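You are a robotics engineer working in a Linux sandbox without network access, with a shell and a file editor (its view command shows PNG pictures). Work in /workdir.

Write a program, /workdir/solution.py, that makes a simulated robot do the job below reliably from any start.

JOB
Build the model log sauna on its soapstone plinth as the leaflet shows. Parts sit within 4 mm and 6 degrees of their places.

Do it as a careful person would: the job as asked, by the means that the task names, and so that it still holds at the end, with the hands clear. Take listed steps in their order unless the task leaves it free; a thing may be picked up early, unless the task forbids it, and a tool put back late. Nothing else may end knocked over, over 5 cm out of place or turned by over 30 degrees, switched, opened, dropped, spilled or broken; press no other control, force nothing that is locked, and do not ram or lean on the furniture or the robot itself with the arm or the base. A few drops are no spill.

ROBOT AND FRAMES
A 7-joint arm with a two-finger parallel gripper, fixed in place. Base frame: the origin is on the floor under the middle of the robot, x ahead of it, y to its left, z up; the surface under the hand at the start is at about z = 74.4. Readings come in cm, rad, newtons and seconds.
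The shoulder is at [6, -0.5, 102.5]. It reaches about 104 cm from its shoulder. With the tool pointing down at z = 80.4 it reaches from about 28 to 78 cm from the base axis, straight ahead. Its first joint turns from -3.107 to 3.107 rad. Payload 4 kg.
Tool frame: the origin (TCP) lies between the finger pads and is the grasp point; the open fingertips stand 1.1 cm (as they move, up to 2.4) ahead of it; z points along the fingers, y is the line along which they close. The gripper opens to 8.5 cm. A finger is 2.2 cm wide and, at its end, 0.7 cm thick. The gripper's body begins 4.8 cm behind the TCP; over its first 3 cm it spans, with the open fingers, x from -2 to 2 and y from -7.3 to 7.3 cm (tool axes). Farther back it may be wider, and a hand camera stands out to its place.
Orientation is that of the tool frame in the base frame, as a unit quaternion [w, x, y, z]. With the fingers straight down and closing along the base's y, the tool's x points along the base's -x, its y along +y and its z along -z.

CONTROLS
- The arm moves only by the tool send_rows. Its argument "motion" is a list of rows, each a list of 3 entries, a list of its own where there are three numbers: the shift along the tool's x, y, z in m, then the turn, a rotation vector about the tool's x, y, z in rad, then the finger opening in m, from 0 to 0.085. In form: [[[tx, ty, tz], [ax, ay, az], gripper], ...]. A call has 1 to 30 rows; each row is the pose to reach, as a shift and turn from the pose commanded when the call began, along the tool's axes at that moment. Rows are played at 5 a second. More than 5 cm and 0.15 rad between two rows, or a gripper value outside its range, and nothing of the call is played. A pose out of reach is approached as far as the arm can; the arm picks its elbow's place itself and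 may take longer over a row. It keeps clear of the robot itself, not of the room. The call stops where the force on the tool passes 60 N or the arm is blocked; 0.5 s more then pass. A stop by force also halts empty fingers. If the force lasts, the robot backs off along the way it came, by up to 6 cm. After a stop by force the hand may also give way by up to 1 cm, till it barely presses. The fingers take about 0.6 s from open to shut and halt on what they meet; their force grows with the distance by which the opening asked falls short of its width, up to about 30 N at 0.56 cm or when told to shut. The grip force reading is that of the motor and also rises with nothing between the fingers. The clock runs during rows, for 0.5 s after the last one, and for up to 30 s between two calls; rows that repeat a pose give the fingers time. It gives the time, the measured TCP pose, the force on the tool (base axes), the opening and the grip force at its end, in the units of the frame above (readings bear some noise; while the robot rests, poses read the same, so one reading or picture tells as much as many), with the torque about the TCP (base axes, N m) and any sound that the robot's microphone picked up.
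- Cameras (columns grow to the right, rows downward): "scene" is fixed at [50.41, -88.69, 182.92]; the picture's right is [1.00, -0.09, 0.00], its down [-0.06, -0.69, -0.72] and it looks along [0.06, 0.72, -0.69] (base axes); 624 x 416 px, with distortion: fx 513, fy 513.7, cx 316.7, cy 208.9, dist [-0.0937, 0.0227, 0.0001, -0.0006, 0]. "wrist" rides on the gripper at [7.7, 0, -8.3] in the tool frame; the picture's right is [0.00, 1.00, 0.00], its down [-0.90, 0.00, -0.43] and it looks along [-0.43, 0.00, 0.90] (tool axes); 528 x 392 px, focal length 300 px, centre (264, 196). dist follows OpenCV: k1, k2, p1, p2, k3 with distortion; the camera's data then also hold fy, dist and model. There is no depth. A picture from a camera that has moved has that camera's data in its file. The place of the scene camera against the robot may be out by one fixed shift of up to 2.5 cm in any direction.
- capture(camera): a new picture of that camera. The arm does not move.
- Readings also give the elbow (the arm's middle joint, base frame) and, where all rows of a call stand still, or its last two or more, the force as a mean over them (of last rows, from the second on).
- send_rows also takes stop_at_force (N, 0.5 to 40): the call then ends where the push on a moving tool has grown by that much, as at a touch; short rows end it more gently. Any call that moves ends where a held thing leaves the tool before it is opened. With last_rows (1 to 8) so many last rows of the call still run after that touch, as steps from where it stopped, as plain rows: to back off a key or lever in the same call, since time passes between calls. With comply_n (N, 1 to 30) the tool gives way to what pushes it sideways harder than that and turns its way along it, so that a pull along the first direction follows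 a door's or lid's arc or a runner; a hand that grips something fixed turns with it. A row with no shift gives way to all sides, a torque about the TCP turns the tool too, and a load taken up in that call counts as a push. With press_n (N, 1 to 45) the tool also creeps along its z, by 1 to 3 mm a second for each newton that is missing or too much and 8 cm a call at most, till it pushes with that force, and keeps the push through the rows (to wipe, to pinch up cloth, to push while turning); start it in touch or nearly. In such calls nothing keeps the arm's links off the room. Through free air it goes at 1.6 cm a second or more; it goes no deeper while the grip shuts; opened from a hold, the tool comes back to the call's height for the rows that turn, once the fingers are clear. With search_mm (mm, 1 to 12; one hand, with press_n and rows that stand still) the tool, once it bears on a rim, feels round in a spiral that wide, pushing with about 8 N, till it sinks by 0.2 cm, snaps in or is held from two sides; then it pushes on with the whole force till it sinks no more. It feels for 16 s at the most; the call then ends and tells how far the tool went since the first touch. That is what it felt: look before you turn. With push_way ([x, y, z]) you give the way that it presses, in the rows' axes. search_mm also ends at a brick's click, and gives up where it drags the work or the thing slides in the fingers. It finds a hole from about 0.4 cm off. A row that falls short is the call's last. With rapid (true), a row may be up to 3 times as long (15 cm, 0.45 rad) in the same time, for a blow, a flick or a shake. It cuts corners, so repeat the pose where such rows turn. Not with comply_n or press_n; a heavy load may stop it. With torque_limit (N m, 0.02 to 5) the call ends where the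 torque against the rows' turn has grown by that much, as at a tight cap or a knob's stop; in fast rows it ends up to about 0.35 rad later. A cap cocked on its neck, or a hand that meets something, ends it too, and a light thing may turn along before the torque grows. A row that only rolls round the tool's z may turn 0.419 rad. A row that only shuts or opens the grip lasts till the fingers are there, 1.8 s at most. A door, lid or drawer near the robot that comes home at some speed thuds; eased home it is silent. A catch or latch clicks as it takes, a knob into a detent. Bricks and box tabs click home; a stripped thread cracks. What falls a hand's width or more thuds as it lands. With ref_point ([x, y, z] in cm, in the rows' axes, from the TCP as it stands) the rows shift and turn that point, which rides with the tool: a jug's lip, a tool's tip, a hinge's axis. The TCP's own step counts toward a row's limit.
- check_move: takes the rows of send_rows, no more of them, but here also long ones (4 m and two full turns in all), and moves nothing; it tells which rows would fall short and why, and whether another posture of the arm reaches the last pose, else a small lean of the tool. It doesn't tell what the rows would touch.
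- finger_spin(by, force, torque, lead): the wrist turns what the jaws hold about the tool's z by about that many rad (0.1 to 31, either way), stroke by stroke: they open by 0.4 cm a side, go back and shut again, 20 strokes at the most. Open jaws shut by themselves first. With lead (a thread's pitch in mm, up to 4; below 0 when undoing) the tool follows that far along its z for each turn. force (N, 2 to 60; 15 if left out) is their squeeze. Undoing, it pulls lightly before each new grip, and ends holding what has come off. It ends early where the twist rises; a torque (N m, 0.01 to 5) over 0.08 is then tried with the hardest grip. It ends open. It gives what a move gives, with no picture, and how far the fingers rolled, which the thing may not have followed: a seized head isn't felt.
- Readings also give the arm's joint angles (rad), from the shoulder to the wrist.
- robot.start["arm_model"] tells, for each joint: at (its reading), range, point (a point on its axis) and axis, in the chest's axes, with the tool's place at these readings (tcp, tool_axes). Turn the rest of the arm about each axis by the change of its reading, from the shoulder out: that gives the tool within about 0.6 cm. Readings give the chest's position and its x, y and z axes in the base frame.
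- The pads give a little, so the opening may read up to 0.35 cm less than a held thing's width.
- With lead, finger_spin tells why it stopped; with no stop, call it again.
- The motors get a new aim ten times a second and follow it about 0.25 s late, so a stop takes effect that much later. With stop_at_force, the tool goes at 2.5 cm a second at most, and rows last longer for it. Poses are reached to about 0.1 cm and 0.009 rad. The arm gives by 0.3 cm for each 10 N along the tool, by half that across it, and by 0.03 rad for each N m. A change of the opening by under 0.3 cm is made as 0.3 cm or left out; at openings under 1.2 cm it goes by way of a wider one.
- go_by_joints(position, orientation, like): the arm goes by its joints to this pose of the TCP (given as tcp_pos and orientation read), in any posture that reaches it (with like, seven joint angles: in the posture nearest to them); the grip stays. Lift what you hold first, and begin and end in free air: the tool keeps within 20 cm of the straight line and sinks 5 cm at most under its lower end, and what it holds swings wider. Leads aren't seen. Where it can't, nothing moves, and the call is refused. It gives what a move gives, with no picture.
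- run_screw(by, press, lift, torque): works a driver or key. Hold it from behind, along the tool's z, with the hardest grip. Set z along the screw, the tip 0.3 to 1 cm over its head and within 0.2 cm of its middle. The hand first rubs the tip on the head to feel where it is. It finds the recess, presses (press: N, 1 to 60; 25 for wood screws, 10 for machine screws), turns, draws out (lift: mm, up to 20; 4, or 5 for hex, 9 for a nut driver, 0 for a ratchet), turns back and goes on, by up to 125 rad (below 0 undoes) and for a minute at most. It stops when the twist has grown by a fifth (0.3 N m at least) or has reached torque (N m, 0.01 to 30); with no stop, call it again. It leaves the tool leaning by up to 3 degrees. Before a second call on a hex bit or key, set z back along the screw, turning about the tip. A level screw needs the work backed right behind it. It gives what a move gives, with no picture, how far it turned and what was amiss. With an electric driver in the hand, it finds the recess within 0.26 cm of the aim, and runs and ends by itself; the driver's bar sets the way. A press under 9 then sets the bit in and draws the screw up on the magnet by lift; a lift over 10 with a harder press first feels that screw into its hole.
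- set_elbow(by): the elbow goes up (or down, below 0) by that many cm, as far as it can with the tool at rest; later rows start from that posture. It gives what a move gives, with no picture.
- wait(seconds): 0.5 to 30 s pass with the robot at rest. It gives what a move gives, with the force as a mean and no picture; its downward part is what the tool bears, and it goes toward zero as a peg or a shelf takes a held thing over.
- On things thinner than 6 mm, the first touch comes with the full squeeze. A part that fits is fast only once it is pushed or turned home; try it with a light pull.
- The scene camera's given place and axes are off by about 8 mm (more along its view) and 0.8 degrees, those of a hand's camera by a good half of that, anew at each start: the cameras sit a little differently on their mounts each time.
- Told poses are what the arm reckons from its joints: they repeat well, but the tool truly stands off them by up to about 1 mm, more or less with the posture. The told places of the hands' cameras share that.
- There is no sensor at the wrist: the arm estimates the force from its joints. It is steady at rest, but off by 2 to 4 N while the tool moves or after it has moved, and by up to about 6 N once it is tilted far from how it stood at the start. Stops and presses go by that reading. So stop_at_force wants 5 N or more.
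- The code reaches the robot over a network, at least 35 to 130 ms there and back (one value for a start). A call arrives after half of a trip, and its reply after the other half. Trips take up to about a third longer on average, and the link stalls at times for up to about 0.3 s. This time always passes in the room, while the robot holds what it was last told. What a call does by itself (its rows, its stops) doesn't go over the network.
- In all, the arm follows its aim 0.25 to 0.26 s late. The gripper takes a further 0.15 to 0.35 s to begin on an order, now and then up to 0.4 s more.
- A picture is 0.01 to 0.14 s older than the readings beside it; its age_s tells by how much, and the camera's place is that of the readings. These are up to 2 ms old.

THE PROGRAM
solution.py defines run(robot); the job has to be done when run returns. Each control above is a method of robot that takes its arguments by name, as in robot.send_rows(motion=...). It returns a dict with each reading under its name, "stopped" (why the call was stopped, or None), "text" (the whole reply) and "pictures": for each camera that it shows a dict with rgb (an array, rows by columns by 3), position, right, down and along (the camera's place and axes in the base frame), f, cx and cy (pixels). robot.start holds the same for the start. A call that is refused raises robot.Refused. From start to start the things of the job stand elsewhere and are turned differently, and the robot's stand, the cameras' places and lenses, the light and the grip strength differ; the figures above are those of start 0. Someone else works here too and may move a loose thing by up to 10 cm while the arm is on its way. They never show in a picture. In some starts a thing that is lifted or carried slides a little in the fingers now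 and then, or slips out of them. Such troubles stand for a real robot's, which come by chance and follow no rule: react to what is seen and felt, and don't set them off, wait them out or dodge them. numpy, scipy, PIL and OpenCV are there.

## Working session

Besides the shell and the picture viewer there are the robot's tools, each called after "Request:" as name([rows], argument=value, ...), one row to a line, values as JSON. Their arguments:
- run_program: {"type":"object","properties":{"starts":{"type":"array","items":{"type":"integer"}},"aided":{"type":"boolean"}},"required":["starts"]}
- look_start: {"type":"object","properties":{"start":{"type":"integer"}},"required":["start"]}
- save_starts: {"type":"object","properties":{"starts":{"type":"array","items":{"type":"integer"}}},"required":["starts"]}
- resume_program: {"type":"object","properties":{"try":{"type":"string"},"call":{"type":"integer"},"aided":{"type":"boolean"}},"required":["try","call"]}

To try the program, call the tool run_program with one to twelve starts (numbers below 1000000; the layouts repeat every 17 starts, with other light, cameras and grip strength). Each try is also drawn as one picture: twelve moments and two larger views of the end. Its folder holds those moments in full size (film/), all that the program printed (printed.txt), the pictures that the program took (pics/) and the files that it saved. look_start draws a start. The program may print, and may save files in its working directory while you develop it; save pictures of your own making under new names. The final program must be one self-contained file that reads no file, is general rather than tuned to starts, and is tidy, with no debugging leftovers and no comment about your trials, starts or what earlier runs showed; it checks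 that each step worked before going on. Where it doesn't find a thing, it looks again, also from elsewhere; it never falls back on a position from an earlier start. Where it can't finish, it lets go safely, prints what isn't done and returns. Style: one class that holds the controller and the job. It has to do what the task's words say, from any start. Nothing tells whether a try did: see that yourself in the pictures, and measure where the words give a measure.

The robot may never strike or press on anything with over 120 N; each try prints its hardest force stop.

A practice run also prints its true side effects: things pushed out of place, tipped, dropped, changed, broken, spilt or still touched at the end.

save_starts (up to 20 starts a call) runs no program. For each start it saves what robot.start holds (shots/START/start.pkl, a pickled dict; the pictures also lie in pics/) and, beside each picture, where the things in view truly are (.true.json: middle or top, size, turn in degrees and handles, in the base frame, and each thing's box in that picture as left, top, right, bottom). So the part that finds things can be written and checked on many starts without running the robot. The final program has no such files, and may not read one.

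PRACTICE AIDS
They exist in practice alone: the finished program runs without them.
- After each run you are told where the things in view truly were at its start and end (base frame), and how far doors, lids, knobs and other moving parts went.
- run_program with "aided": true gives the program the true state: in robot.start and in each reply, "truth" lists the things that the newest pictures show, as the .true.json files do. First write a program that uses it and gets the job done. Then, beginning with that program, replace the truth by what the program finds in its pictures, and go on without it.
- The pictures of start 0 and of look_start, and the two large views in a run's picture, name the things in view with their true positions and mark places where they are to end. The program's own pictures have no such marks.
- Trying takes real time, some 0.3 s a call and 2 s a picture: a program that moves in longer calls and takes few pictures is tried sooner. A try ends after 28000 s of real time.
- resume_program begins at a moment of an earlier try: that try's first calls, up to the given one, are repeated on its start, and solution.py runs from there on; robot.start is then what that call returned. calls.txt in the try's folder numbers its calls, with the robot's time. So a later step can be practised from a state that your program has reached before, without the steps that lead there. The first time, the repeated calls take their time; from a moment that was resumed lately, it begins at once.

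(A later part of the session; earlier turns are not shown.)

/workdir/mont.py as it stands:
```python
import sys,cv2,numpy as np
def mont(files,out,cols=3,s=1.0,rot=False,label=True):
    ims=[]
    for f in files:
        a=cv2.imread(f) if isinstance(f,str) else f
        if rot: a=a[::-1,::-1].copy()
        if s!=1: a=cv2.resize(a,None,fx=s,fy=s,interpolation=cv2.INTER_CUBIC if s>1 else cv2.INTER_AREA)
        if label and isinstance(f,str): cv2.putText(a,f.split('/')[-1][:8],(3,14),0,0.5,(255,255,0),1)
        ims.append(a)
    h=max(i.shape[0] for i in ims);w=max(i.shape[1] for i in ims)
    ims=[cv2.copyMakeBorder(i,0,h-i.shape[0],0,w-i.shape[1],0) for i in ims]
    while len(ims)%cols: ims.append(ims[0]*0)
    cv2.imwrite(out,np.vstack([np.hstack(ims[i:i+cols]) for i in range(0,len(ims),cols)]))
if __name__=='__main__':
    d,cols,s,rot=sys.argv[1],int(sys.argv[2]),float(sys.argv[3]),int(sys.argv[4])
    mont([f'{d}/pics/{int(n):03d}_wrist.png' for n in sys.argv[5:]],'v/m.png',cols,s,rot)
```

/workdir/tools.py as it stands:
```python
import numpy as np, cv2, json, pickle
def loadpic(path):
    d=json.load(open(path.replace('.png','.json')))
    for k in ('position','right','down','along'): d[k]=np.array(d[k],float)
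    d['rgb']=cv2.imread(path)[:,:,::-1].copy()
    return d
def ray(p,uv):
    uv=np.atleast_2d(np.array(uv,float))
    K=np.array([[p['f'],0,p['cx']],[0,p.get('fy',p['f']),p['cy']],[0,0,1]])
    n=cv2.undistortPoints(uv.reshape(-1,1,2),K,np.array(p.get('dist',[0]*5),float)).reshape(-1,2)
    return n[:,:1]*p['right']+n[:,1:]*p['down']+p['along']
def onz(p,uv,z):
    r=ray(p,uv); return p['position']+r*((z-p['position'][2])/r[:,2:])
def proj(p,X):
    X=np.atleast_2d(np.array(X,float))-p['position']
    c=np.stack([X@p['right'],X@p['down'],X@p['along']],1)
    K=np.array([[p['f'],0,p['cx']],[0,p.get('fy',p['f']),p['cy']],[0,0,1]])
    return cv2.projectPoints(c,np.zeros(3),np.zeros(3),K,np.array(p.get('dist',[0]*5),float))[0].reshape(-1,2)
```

View /workdir/v/m.png

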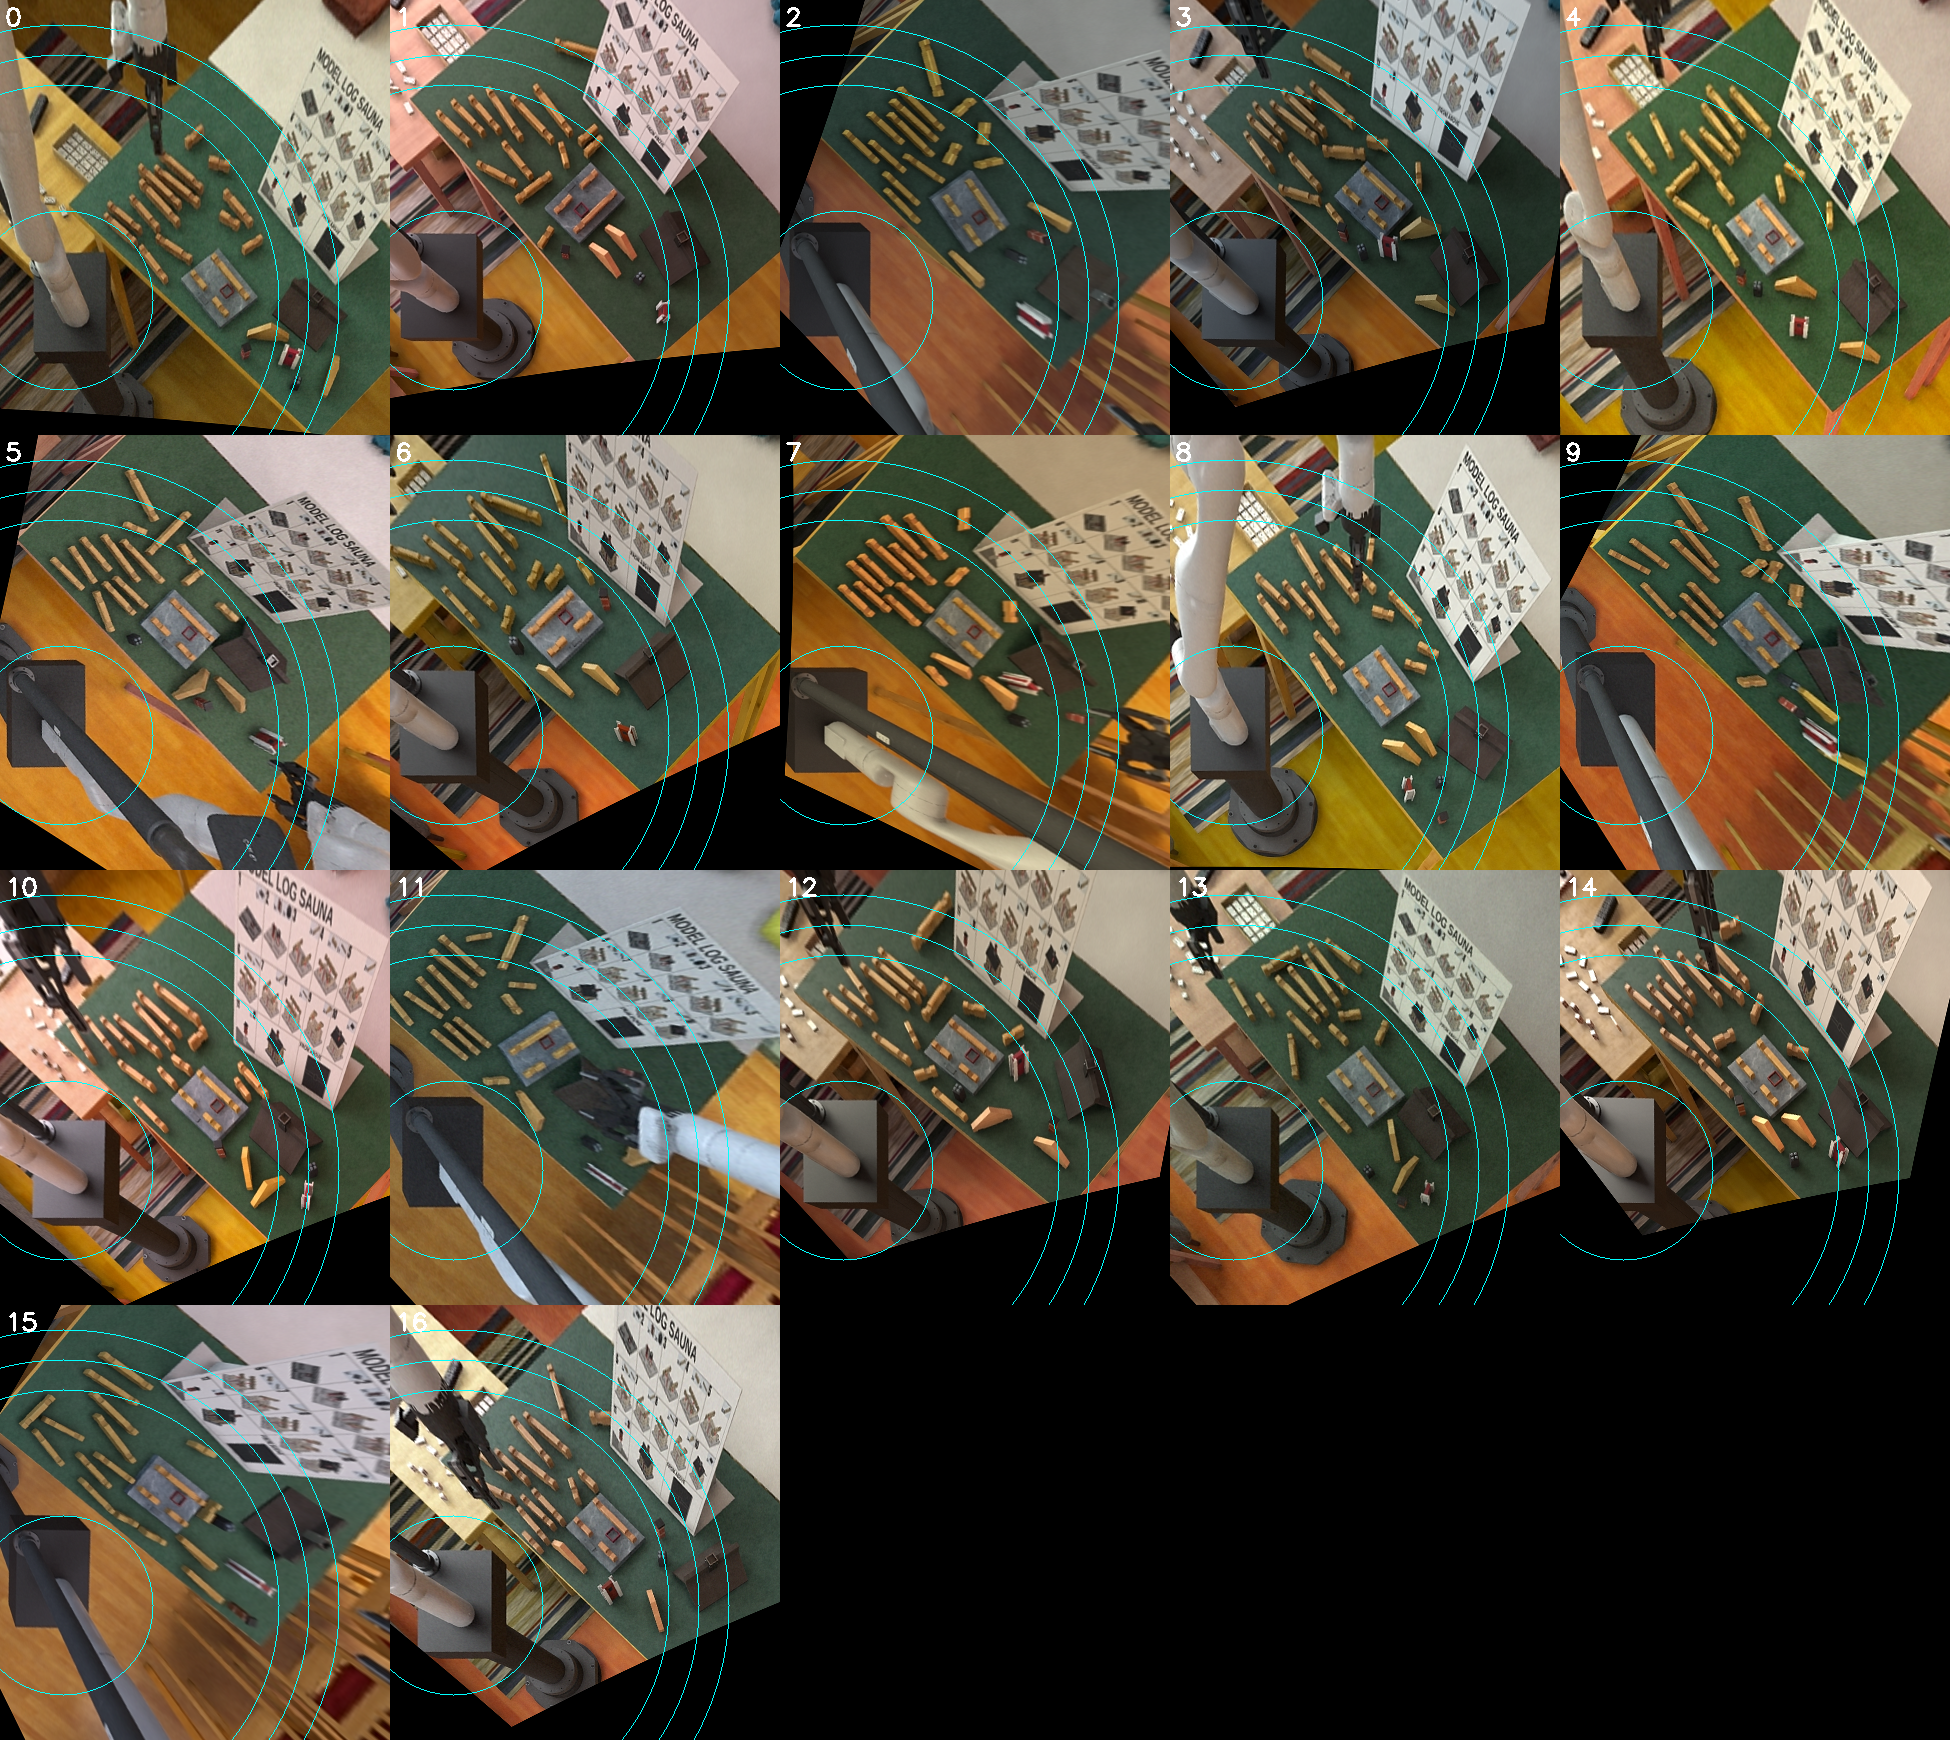

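```bash
cd /workdir; cat > base.py <<'E'
import numpy as np, cv2, pickle, time
from scipy.spatial.transform import Rotation as Rot
CAM_T=np.array([7.7,0,-8.3]); CAM_A=np.array([-0.4313,0,0.9023])
def rot(v): return Rot.from_rotvec(v).as_matrix()
def toolR(az,lean=0.0,side=0.0):
    a=np.radians(az)
    return rot([0,0,a])@np.diag([1,-1,-1.])@rot([0,np.radians(lean),0])@rot([np.radians(side),0,0])
class B:
    def __init__(s,robot):
        s.r=robot; s.last=robot.start; s.sync(); s.g=min(0.085,robot.start['finger_gap']/100); s.log=[]
        m=robot.start['arm_model']; c=np.array(robot.start['chest position'])
        s.at=np.array(m['at']); s.lim=np.array(m['range']); s.pt=np.array(m['point'])+c; s.ax=np.array(m['axis']); s.ax/=np.linalg.norm(s.ax,axis=1)[:,None]
        s.t0=np.array(m['tcp'])+c; s.R0=np.array(m['tool_axes']).T
    def fk(s,q):
        R=np.eye(3);t=np.zeros(3);A=[];P=[]
        for i in range(7):
            A.append(R@s.ax[i]);P.append(R@s.pt[i]+t)
            r=rot(s.ax[i]*(q[i]-s.at[i])); t=t+R@(s.pt[i]-r@s.pt[i]); R=R@r
        return R@s.t0+t,R@s.R0,np.array(A),np.array(P)
    def ik(s,p,R):
        w=p-R[:,2]*30.95-np.array([6,0,102.47]); d=np.linalg.norm(w)
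        if d>73.3: return None
        az=np.arctan2(w[1],w[0]); e=np.pi-np.arccos((42.08**2+31.43**2-d*d)/(2*42.08*31.43))
        sh=np.arccos(w[2]/d)-np.arctan2(31.43*np.sin(e),42.08+31.43*np.cos(e))
        q=np.array([az,sh,0,e,0,np.pi-sh-e,(np.arctan2(R[1,0],R[0,0])-az+np.pi)%(2*np.pi)-np.pi])
        for _ in range(60):
            a,b,A,P=s.fk(q); err=np.r_[(p-a)/30,Rot.from_matrix(R@b.T).as_rotvec()]
            if np.abs(err).max()<1e-4: break
            J=np.vstack([np.cross(A,a-P).T/30,A.T]); J[:,2]=0
            dq=J.T@np.linalg.solve(J@J.T+1e-4*np.eye(6),err); q+=dq*min(1,0.4/np.abs(dq).max())
        else: return None
        q[6]=(q[6]+np.pi)%(2*np.pi)-np.pi
        return q if np.all(q>s.lim[:,0]+.03) and np.all(q<s.lim[:,1]-.03) else None
    def meas(s):
        q=s.last['orientation']; return np.array(s.last['tcp_pos'],float),Rot.from_quat([q[1],q[2],q[3],q[0]]).as_matrix()
    def sync(s): s.p,s.R=s.meas()
    def row(s,p,R,g):
        return [list(map(float,s.R.T@(p-s.p)/100)),list(map(float,Rot.from_matrix(s.R.T@R).as_rotvec())),float(g)]
    def rep(s,tag):
        mp,mR=s.meas()
        print(tag,s.last['time'],'err',np.round(mp-s.p,2),np.round(Rot.from_matrix(mR@s.R.T).as_rotvec(),3),'F',s.last['wrist_force'],'gap',s.last['finger_gap'],s.last['grip_force'],s.last['joint angles'],s.last['stopped'] or '')
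    def jump(s,p,R):
        p=np.array(p,float); q=s.ik(p,R)
        if q is None: print('no ik',p); return False
        x=Rot.from_matrix(R).as_quat()
        try: s.last=s.r.go_by_joints(position=p.tolist(),orientation=[float(x[3]),*map(float,x[:3])],like=q.tolist())
        except s.r.Refused as e: print('refused',e); return False
        s.p,s.R=p,R; s.rep('jump'); print('   want',np.round(q,2))
        return True
    def go(s,p=None,R=None,g=None,step=4.0,hold=0,**kw):
        p=s.p.copy() if p is None else np.array(p,float); R=s.R.copy() if R is None else R
        if g is not None: s.g=g
        rv=Rot.from_matrix(s.R.T@R).as_rotvec(); p0,R0=s.p.copy(),s.R.copy()
        n=int(max(1,np.ceil(np.linalg.norm(p-p0)/step),np.ceil(np.linalg.norm(rv)/0.14)))
        P=[(p0+(p-p0)*i/n,R0@rot(rv*i/n)) for i in range(1,n+1)]
        P+=[P[-1]]*hold
        while P:
            c,P=P[:30],P[30:]
            s.last=s.r.send_rows(motion=[s.row(a,b,s.g) for a,b in c],**kw)
            s.p,s.R=c[-1]
            if s.last['stopped']: break
        s.rep('go')
        if s.last['stopped'] or 'out of reach' in s.last['text']: print(s.last['text']); s.sync()
        return s.last
    def look(s,target,az,lean,dist,name=''):
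        R=toolR(az,lean)
        p=np.array(target)-R@CAM_A*dist-R@CAM_T
        if s.jump(p,R): return s.snap(name)
    def snap(s,name='',cam='wrist'):
        c=s.r.capture(camera=cam)
        s.log.append(dict(name=name,pic=c['pictures'][cam],truth=c.get('truth'),p=s.p.copy(),R=s.R.copy(),last={k:v for k,v in s.last.items() if k not in('pictures','truth')}))
        return c
    def save(s): pickle.dump(s.log,open('log.pkl','wb'))
E
python3 -c "
from tools import *
p=loadpic('shots/13/pics/000_scene.png')
t=json.load(open('shots/13/pics/000_scene.true.json'))['things']
for x in t: print(x['name'],x['centre'],x['yaw'])
for n,uv,z in [('plinth',(1588-1248,206),76.2),('roof',(1656-1248,258),82),('gable',(1594-1248,270),78),('chim',(1572-1248,349),77),('door',(1610-1248,348),78),('stove',(1546-1248,292),77),('gable',(1591-1248,315),78)]:
    print(n,onz(p,np.array(uv),z))
"
```

```text
soapstone plinth [49.1, 28.0, 76.2] -50.0
short log [7.4, 56.3, 76.1] 120.0
short log [28.2, 46.6, 76.1] -47.0
short log [20.7, 69.6, 76.1] -148.0
short log [38.9, 17.8, 76.1] -47.0
short log [41.4, 71.4, 76.1] 141.0
short log [24.8, 37.4, 76.1] 97.0
long log [26.3, 56.6, 76.1] -45.0
long log [29.6, 59.3, 76.1] -50.0
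long log [34.2, 63.0, 76.1] -55.0
long log [36.2, 67.2, 76.1] -52.0
stub log [39.9, 45.0, 76.1] -44.0
stub log [43.6, 51.6, 76.1] -172.0
stub log [15.3, 54.6, 76.1] -54.0
stub log [54.4, 45.7, 76.1] 66.0
log gable [58.6, 9.7, 77.8] -79.0
plinth [[50.75145439 27.48119929 76.2       ]]
roof [[73.05774611 16.37014961 82.        ]]
gable [[59.78869027  9.21785478 78.        ]]
chim [[ 62.6157223  -11.16621646  77.        ]]
door [[70.62239392 -7.77588054 78.        ]]
stove [[51.12036708 -0.59178919 77.        ]]
gable [[63.58973751 -2.08056581 78.        ]]
```

```bash
cd /workdir; cat base.py - > solution.py <<'E'
def run(robot):
    b=B(robot); T=74.8
    def view(nm,t,az,lean,d):
        R=toolR(az,lean); p=np.array(t)-R@CAM_A*d-R@CAM_T
        if b.ik(p,R) is None: print('skip',nm,az,lean); return
        if b.p[2]<T+14: b.go([b.p[0],b.p[1],T+15])
        if p[2]<T+14:
            if not b.jump([p[0],p[1],T+15],R): return
            b.go(p,hold=2)
        elif not b.jump(p,R): return
        b.snap(nm)
    P=(49.1,28,76.5)
    for az,lean,d in [(40,25,24),(130,0,23),(-50,0,23),(-110,10,24),(175,10,24),(40,-25,25),(130,-30,26),(-120,-30,25),(40,0,40)]: view('plinth',P,az,lean,d)
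    for g in (0.05,0.03,0.018,0.0,0.085):
        b.go(g=g,hold=4); b.snap('finger')
    for nm,t,vs in [('short',(38.9,17.8,76),[(-47,0,16),(133,0,16),(-115,-30,16),(170,-40,18)]),
                    ('stub',(54.4,45.7,76),[(66,0,16),(156,-30,16),(-24,-30,17)]),
                    ('stove',(49.8,-0.1,77),[(0,10,19),(-140,-25,17),(140,-25,17),(-80,-30,19),(60,-20,21)]),
                    ('chim',(61.3,-10.7,77),[(0,0,19),(-140,-35,17),(-80,-30,18)]),
                    ('door',(69.3,-7.3,78),[(0,20,19),(-160,-15,18),(-110,-30,17),(-70,-25,17),(60,-10,20),(110,-20,21),(-30,-5,19)]),
                    ('gable',(58.6,9.7,77.5),[(100,0,18),(170,-35,19),(-140,-20,20)]),
                    ('roof',(71.8,16.9,80),[(20,25,24),(130,0,21),(130,-35,26),(-50,-5,22),(-130,-25,23)])]:
        for az,lean,d in vs: view(nm,t,az,lean,d)
    b.go(b.p+[0,0,10])
    seen=set()
    for p in [(30,30,90),(22,38,88),(35,40,88),(28,46,86)]:
        b.jump(p,toolR(90,0)); c=b.snap('scene','scene')
        for t in c['truth']:
            if ' log' not in t['name'] and str(t['centre']) not in seen: seen.add(str(t['centre'])); print(t)
    b.save()
E
```

```text
(no output)
```

Request:
run_program(starts=[30], aided=true)

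```text
start 30: the program ran to its end; ended at 296 s after 137 calls; force stops 0; side effects: none; picture: runs/005_start30/film.png
truly, at the start (base frame, cm): soapstone plinth middle [49.1, 28.0, 76.2], turned -50.0 degrees; short log middle [7.4, 56.3, 76.1], turned 120.0 degrees; short log middle [28.2, 46.5, 76.1], turned -47.0 degrees; short log middle [20.7, 69.6, 76.1], turned -148.0 degrees; short log middle [38.9, 17.8, 76.1], turned -47.0 degrees; short log middle [41.4, 71.4, 76.1], turned 141.0 degrees; short log middle [24.8, 37.4, 76.1], turned 97.0 degrees; long log middle [26.3, 56.6, 76.1], turned -45.0 degrees; long log middle [29.6, 59.3, 76.1], turned -50.0 degrees; long log middle [34.2, 63.0, 76.1], turned -55.0 degrees; long log middle [36.2, 67.2, 76.1], turned -52.0 degrees; stub log middle [39.9, 44.9, 76.1], turned -44.0 degrees; stub log middle [43.6, 51.6, 76.1], turned -172.0 degrees; stub log middle [15.3, 54.6, 76.1], turned -54.0 degrees; stub log middle [54.4, 45.7, 76.1], turned 66.0 degrees; log gable middle [58.6, 9.6, 77.8], turned -79.0 degrees
truly, at the end (base frame, cm): soapstone plinth middle [49.1, 28.0, 76.2], turned -50.0 degrees; short log middle [7.4, 56.3, 76.1], turned 120.0 degrees; short log middle [28.2, 46.5, 76.1], turned -47.0 degrees; short log middle [20.7, 69.6, 76.1], turned -148.0 degrees; short log middle [38.9, 17.8, 76.1], turned -47.0 degrees; short log middle [41.4, 71.4, 76.1], turned 141.0 degrees; short log middle [24.8, 37.4, 76.1], turned 97.0 degrees; long log middle [26.3, 56.6, 76.1], turned -45.0 degrees; long log middle [29.6, 59.3, 76.1], turned -50.0 degrees; long log middle [34.2, 63.0, 76.1], turned -55.0 degrees; long log middle [36.2, 67.2, 76.1], turned -52.0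 degrees; stub log middle [39.9, 44.9, 76.1], turned -44.0 degrees; stub log middle [43.6, 51.6, 76.1], turned -172.0 degrees; stub log middle [15.3, 54.6, 76.1], turned -54.0 degrees; stub log middle [54.4, 45.7, 76.1], turned 66.0 degrees; log gable middle [58.6, 9.6, 77.8], turned -79.0 degrees
01 -0.01  0.09] [-0.001 -0.003  0.005] F [1.5, 1.0, -1.1] gap 8.51 0.0 [0.028, 0.447, 0.037, 1.874, -0.438, 0.592, -2.098] 
jump 260.3 err [ 0.03  0.01 -0.04] [-0.002  0.002  0.001] F [0.1, 0.7, 0.6] gap 8.51 0.0 [0.204, 0.621, -0.024, 1.463, -0.068, 0.63, 0.176] 
   want [ 0.22  0.62  0.    1.47 -0.09  0.62  0.2 ]
jump 266.3 err [-0.04 -0.04 -0.01] [ 0.001  0.002 -0.001] F [1.8, -1.4, -0.9] gap 8.51 0.0 [0.267, 1.028, 0.002, 0.627, -0.003, 1.487, 2.002] 
   want [0.27 1.03 0.   0.63 0.   1.49 2.  ]
jump 269.1 err [-0.01  0.01  0.04] [-0.     0.001 -0.004] F [3.3, 1.5, -2.6] gap 8.51 0.0 [0.702, 0.892, 0.012, 1.108, 0.648, 1.22, 1.318] 
   want [0.7  0.89 0.   1.11 0.66 1.22 1.31]
jump 276.8 err [ 0.01 -0.    0.04] [-0.001 -0.001 -0.002] F [0.7, 1.4, -1.0] gap 8.51 0.0 [0.18, 1.218, -0.003, 0.188, -0.073, 1.778, -1.07] 
   want [ 0.18  1.22  0.    0.19 -0.08  1.78 -1.07]
jump 280.8 err [-0.02 -0.01  0.05] [-0.003 -0.002  0.003] F [2.4, 2.5, -0.5] gap 8.51 0.1 [0.03, 0.672, 0.01, 1.468, -0.485, 0.764, -1.974] 
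   want [ 0.02  0.67  0.    1.47 -0.48  0.76 -1.98]
go 282.1 err [-0.    0.02  0.02] [-0.004  0.     0.005] F [0.7, 1.2, -0.7] gap 8.51 0.1 [0.065, 0.571, 0.072, 1.306, -0.429, 1.016, -2.093] 
jump 290.8 err [-0.02  0.03  0.01] [-0.003  0.    -0.003] F [-0.1, 0.0, -1.7] gap 8.51 0.0 [0.869, 0.365, -0.031, 1.932, 0.014, 0.846, 0.66] 
   want [0.89 0.36 0.   1.93 0.   0.84 0.68]
{'name': 'soapstone plinth', 'centre': [49.1, 28.0, 76.2], 'size': [21.6, 16.5, 2.7], 'yaw': -50.0, 'tilt': 0, 'foot_top_z': [74.8, 77.5]}
{'name': 'log gable', 'centre': [58.6, 9.6, 77.8], 'size': [14.0, 1.8, 5.9], 'yaw': -79.0, 'tilt': 0, 'foot_top_z': [74.8, 80.7]}
{'name': 'log gable', 'centre': [62.6, -1.9, 77.8], 'size': [14.0, 1.8, 5.9], 'yaw': 58.0, 'tilt': 0, 'foot_top_z': [74.8, 80.7]}
{'name': 'red model door', 'centre': [70.1, -8.5, 78.0], 'size': [5.8, 2.6, 6.4], 'yaw': 72.0, 'tilt': 0, 'foot_top_z': [74.8, 81.3]}
jump 292.4 err [-0.07  0.01 -0.04] [-0.003  0.    -0.003] F [-1.3, -0.4, 1.0] gap 8.51 0.0 [1.148, 0.452, -0.033, 1.871, 0.021, 0.822, 0.375] 
   want [1.17 0.45 0.   1.87 0.   0.82 0.4 ]
jump 293.9 err [-0.02 -0.02 -0.04] [-0.001  0.004 -0.003] F [0.4, -0.2, -2.6] gap 8.51 0.1 [0.918, 0.606, -0.035, 1.583, 0.021, 0.958, 0.609] 
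   want [0.94 0.6  0.   1.59 0.   0.95 0.63]
jump 295.4 err [-0.02  0.   -0.03] [-0.003  0.    -0.003] F [2.4, 1.4, -0.8] gap 8.51 0.0 [1.098, 0.663, -0.04, 1.548, 0.031, 0.932, 0.419] 
   want [1.12 0.66 0.   1.55 0.   0.93 0.45]
```

```bash
cd /workdir; grep -E "skip|refused|no ik" runs/005_start30/printed.txt; grep -v "gap 8.5" runs/005_start30/printed.txt | grep ^go | cut -c1-120; python3 -c "
import pickle,cv2
from mont import mont
L=pickle.load(open('runs/005_start30/log.pkl','rb'))
print([(i,l['name']) for i,l in enumerate(L)])
ims=[]
for i,l in enumerate(L):
    if l['name'] in ('stove','chim','door','stub'):
        a=l['pic']['rgb'][::-1,::-1,::-1][96:296,164:364].copy(); a=cv2.resize(a,None,fx=1.6,fy=1.6,interpolation=cv2.INTER_CUBIC); cv2.putText(a,str(i),(3,14),0,.5,(255,255,0)); ims.append(a)
mont(ims,'v/m.png',6)
"
```

```text
skip plinth 40 -25
skip short 170 -40
skip stub -24 -30
no ik [70.20341938 -9.78212436 89.8       ]
go 62.7 err [ 0.01 -0.02  0.02] [0.004 0.001 0.004] F [1.4, -0.9, 0.6] gap 5.0 0.0 [0.581, 0.778, -0.031, 0.702, 0.019, 
go 64.7 err [ 0.02 -0.02  0.03] [0.004 0.001 0.004] F [1.4, -1.0, 0.7] gap 3.01 0.1 [0.581, 0.778, -0.031, 0.702, 0.019,
go 66.7 err [ 0.02 -0.02  0.03] [0.004 0.001 0.004] F [1.3, -1.0, 0.6] gap 1.8 0.1 [0.581, 0.778, -0.031, 0.702, 0.019, 
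go 68.9 err [ 0.02 -0.02  0.03] [0.004 0.001 0.004] F [1.4, -1.1, 0.7] gap 0.0 31.8 [0.581, 0.778, -0.031, 0.702, 0.019,
[(0, 'plinth'), (1, 'plinth'), (2, 'plinth'), (3, 'plinth'), (4, 'plinth'), (5, 'plinth'), (6, 'plinth'), (7, 'plinth'), (8, 'finger'), (9, 'finger'), (10, 'finger'), (11, 'finger'), (12, 'finger'), (13, 'short'), (14, 'short'), (15, 'short'), (16, 'stub'), (17, 'stub'), (18, 'stove'), (19, 'stove'), (20, 'stove'), (21, 'stove'), (22, 'stove'), (23, 'chim'), (24, 'chim'), (25, 'chim'), (26, 'door'), (27, 'door'), (28, 'door'), (29, 'door'), (30, 'door'), (31, 'door'), (32, 'gable'), (33, 'gable'), (34, 'gable'), (35, 'roof'), (36, 'roof'), (37, 'roof'), (38, 'roof'), (39, 'roof'), (40, 'scene'), (41, 'scene'), (42, 'scene'), (43, 'scene')]
```

View /workdir/v/m.png

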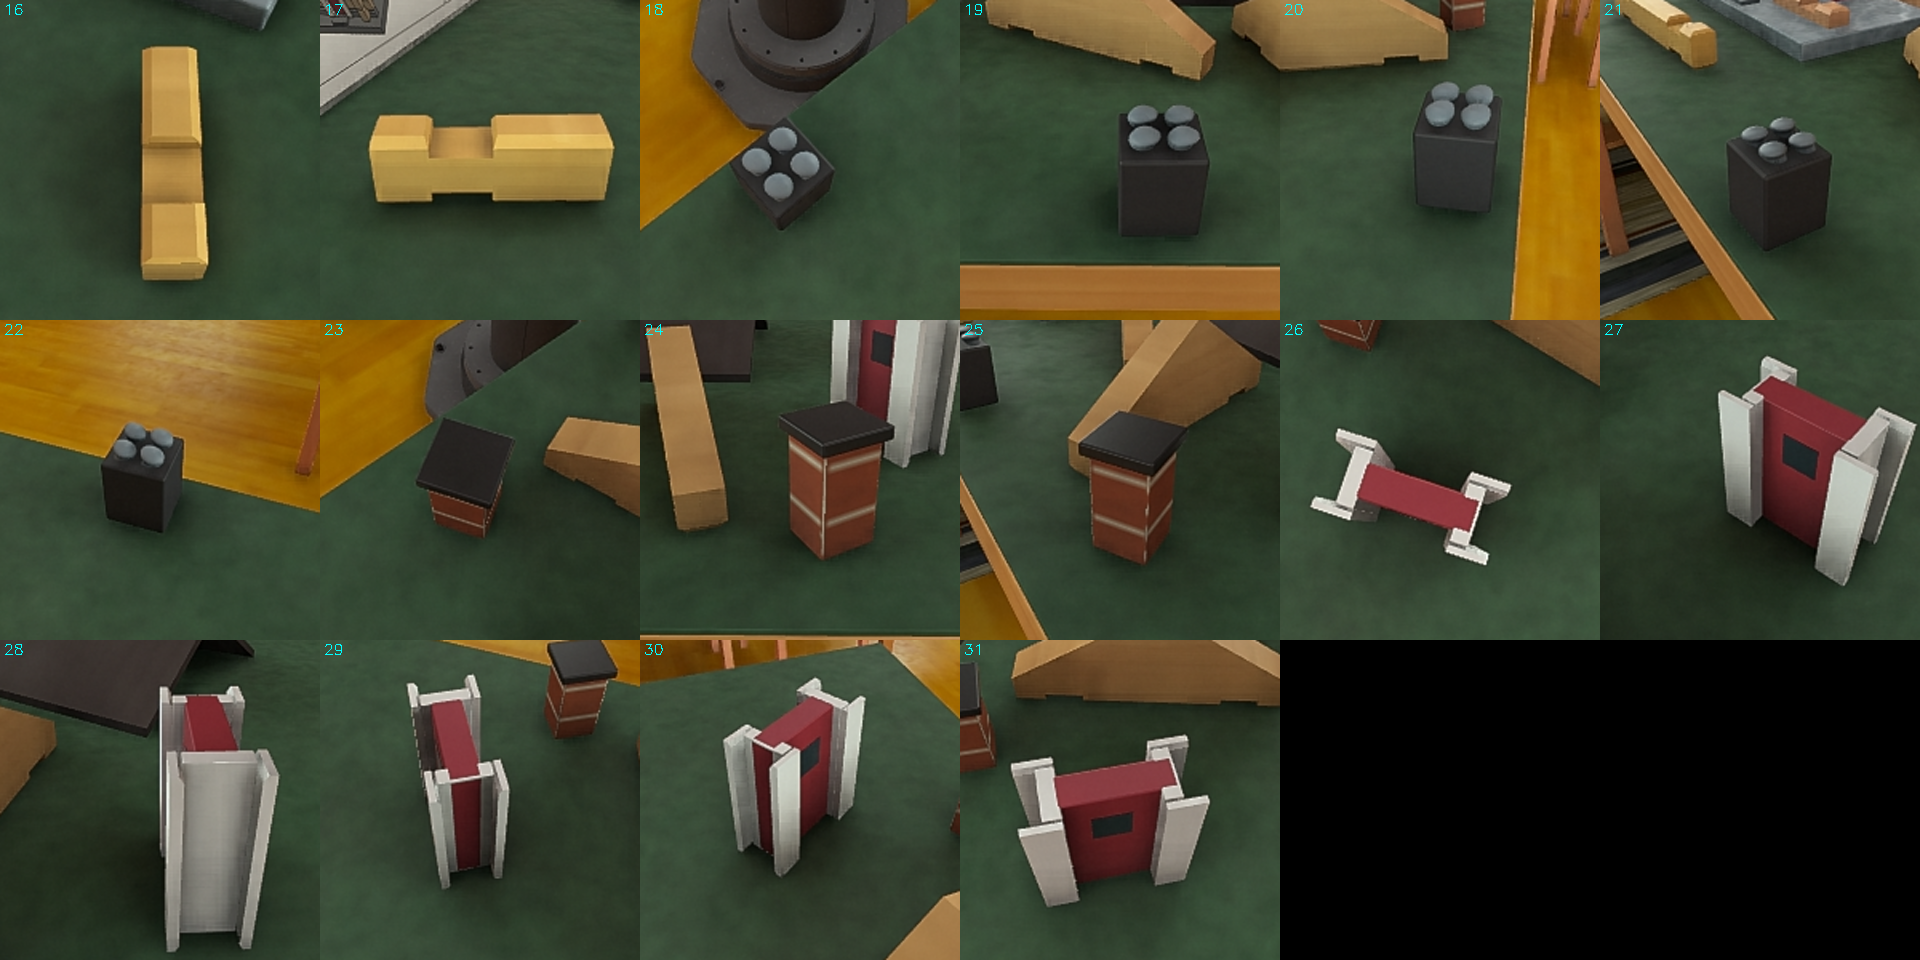

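```bash
cd /workdir; python3 -c "
import pickle,cv2
from mont import mont
L=pickle.load(open('runs/005_start30/log.pkl','rb'))
ims=[]
def crop(a,x,y,w,h):
    a=a[y:y+h,x:x+w]; s=620/w
    return cv2.resize(a,(620,int(h*s)),interpolation=cv2.INTER_CUBIC)
a=cv2.imread('runs/003_start4/pics/006_wrist.png')[::-1,::-1]
ims.append(crop(a,255,105,170,125))
g=lambda i:L[i]['pic']['rgb'][::-1,::-1,::-1]
ims.append(crop(g(26),170,140,150,110))
ims.append(crop(g(17),184,136,170,125))
ims.append(crop(g(33),110,80,320,235))
ims.append(crop(g(35),70,50,400,294))
ims.append(crop(g(37),110,80,320,235))
mont(ims,'v/m.png',3)
"
```

```text
(no output)
```

View /workdir/v/m.png

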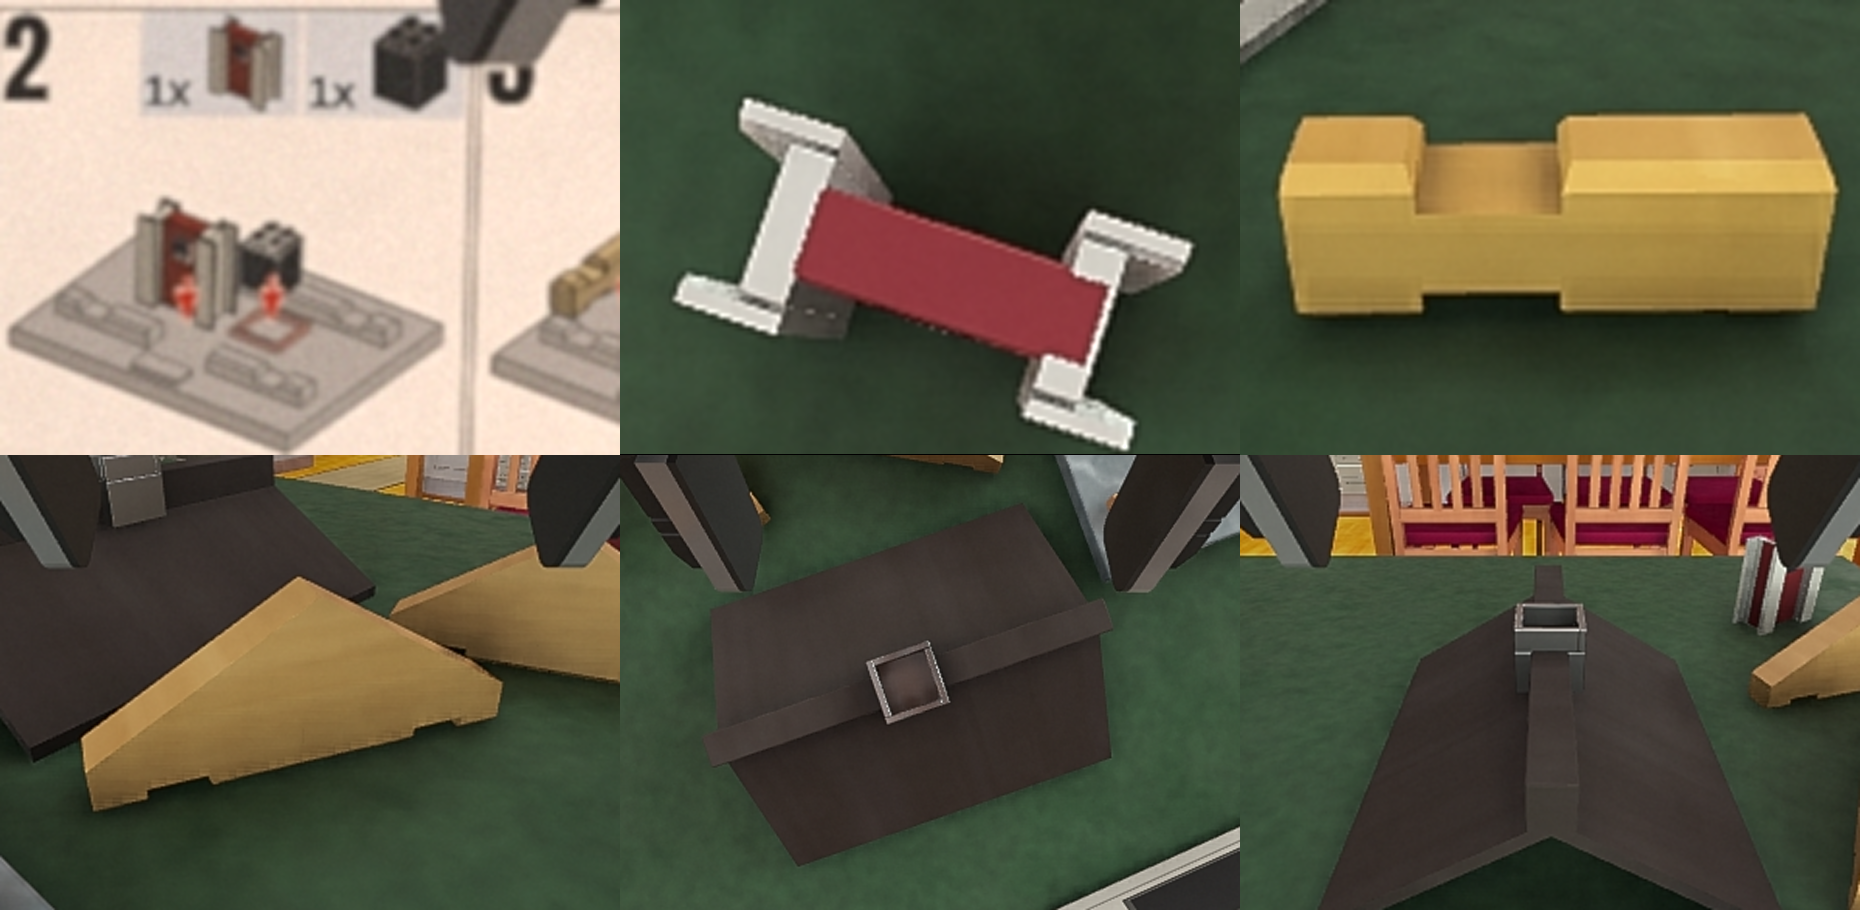

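```bash
cd /workdir; python3 -c "
import pickle,glob,numpy as np
from scipy.spatial.transform import Rotation as Rot
np.set_printoptions(precision=4,suppress=True,linewidth=200)
def m(s,p):
    q=s['orientation'];R=Rot.from_quat([*q[1:],q[0]]).as_matrix()
    return np.r_[R.T@(p['position']-s['tcp_pos']),R.T@p['along'],R.T@p['right'],p['f'],p['cx'],p['cy']]
A=[]
for f in glob.glob('shots/*/start.pkl'):
    s=pickle.load(open(f,'rb')); A.append(m(s,s['pictures']['wrist']))
print(np.mean(A,0));print(np.std(A,0))
L=pickle.load(open('runs/005_start30/log.pkl','rb'))
A=[m(l['last'],l['pic']) for l in L[:40]]
print(np.mean(A,0));print(np.std(A,0))
print([l['pic']['age_s'] for l in L[:20]])
import cv2
from mont import mont
mont([L[i]['pic']['rgb'][150:,:,::-1].copy() for i in (7,8,9,10,11,0)],'v/m.png',3,1.2)
"
```

```text
[  7.7044  -0.0131  -8.2756  -0.4303  -0.       0.9027  -0.0002   1.      -0.0001 299.5    264.     196.    ]
[0.0317 0.0169 0.0515 0.001  0.001  0.0005 0.0011 0.     0.0011 0.     0.     0.    ]
[  7.707   -0.0117  -8.2908  -0.4301  -0.0007   0.9028  -0.0017   1.      -0.     299.5    264.     196.    ]
[0.017  0.0157 0.0137 0.001  0.0013 0.0005 0.0007 0.     0.0014 0.     0.     0.    ]
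[0.079, 0.097, 0.101, 0.095, 0.086, 0.106, 0.085, 0.083, 0.078, 0.107, 0.096, 0.091, 0.097, 0.09, 0.102, 0.079, 0.095, 0.092, 0.077, 0.098]
```

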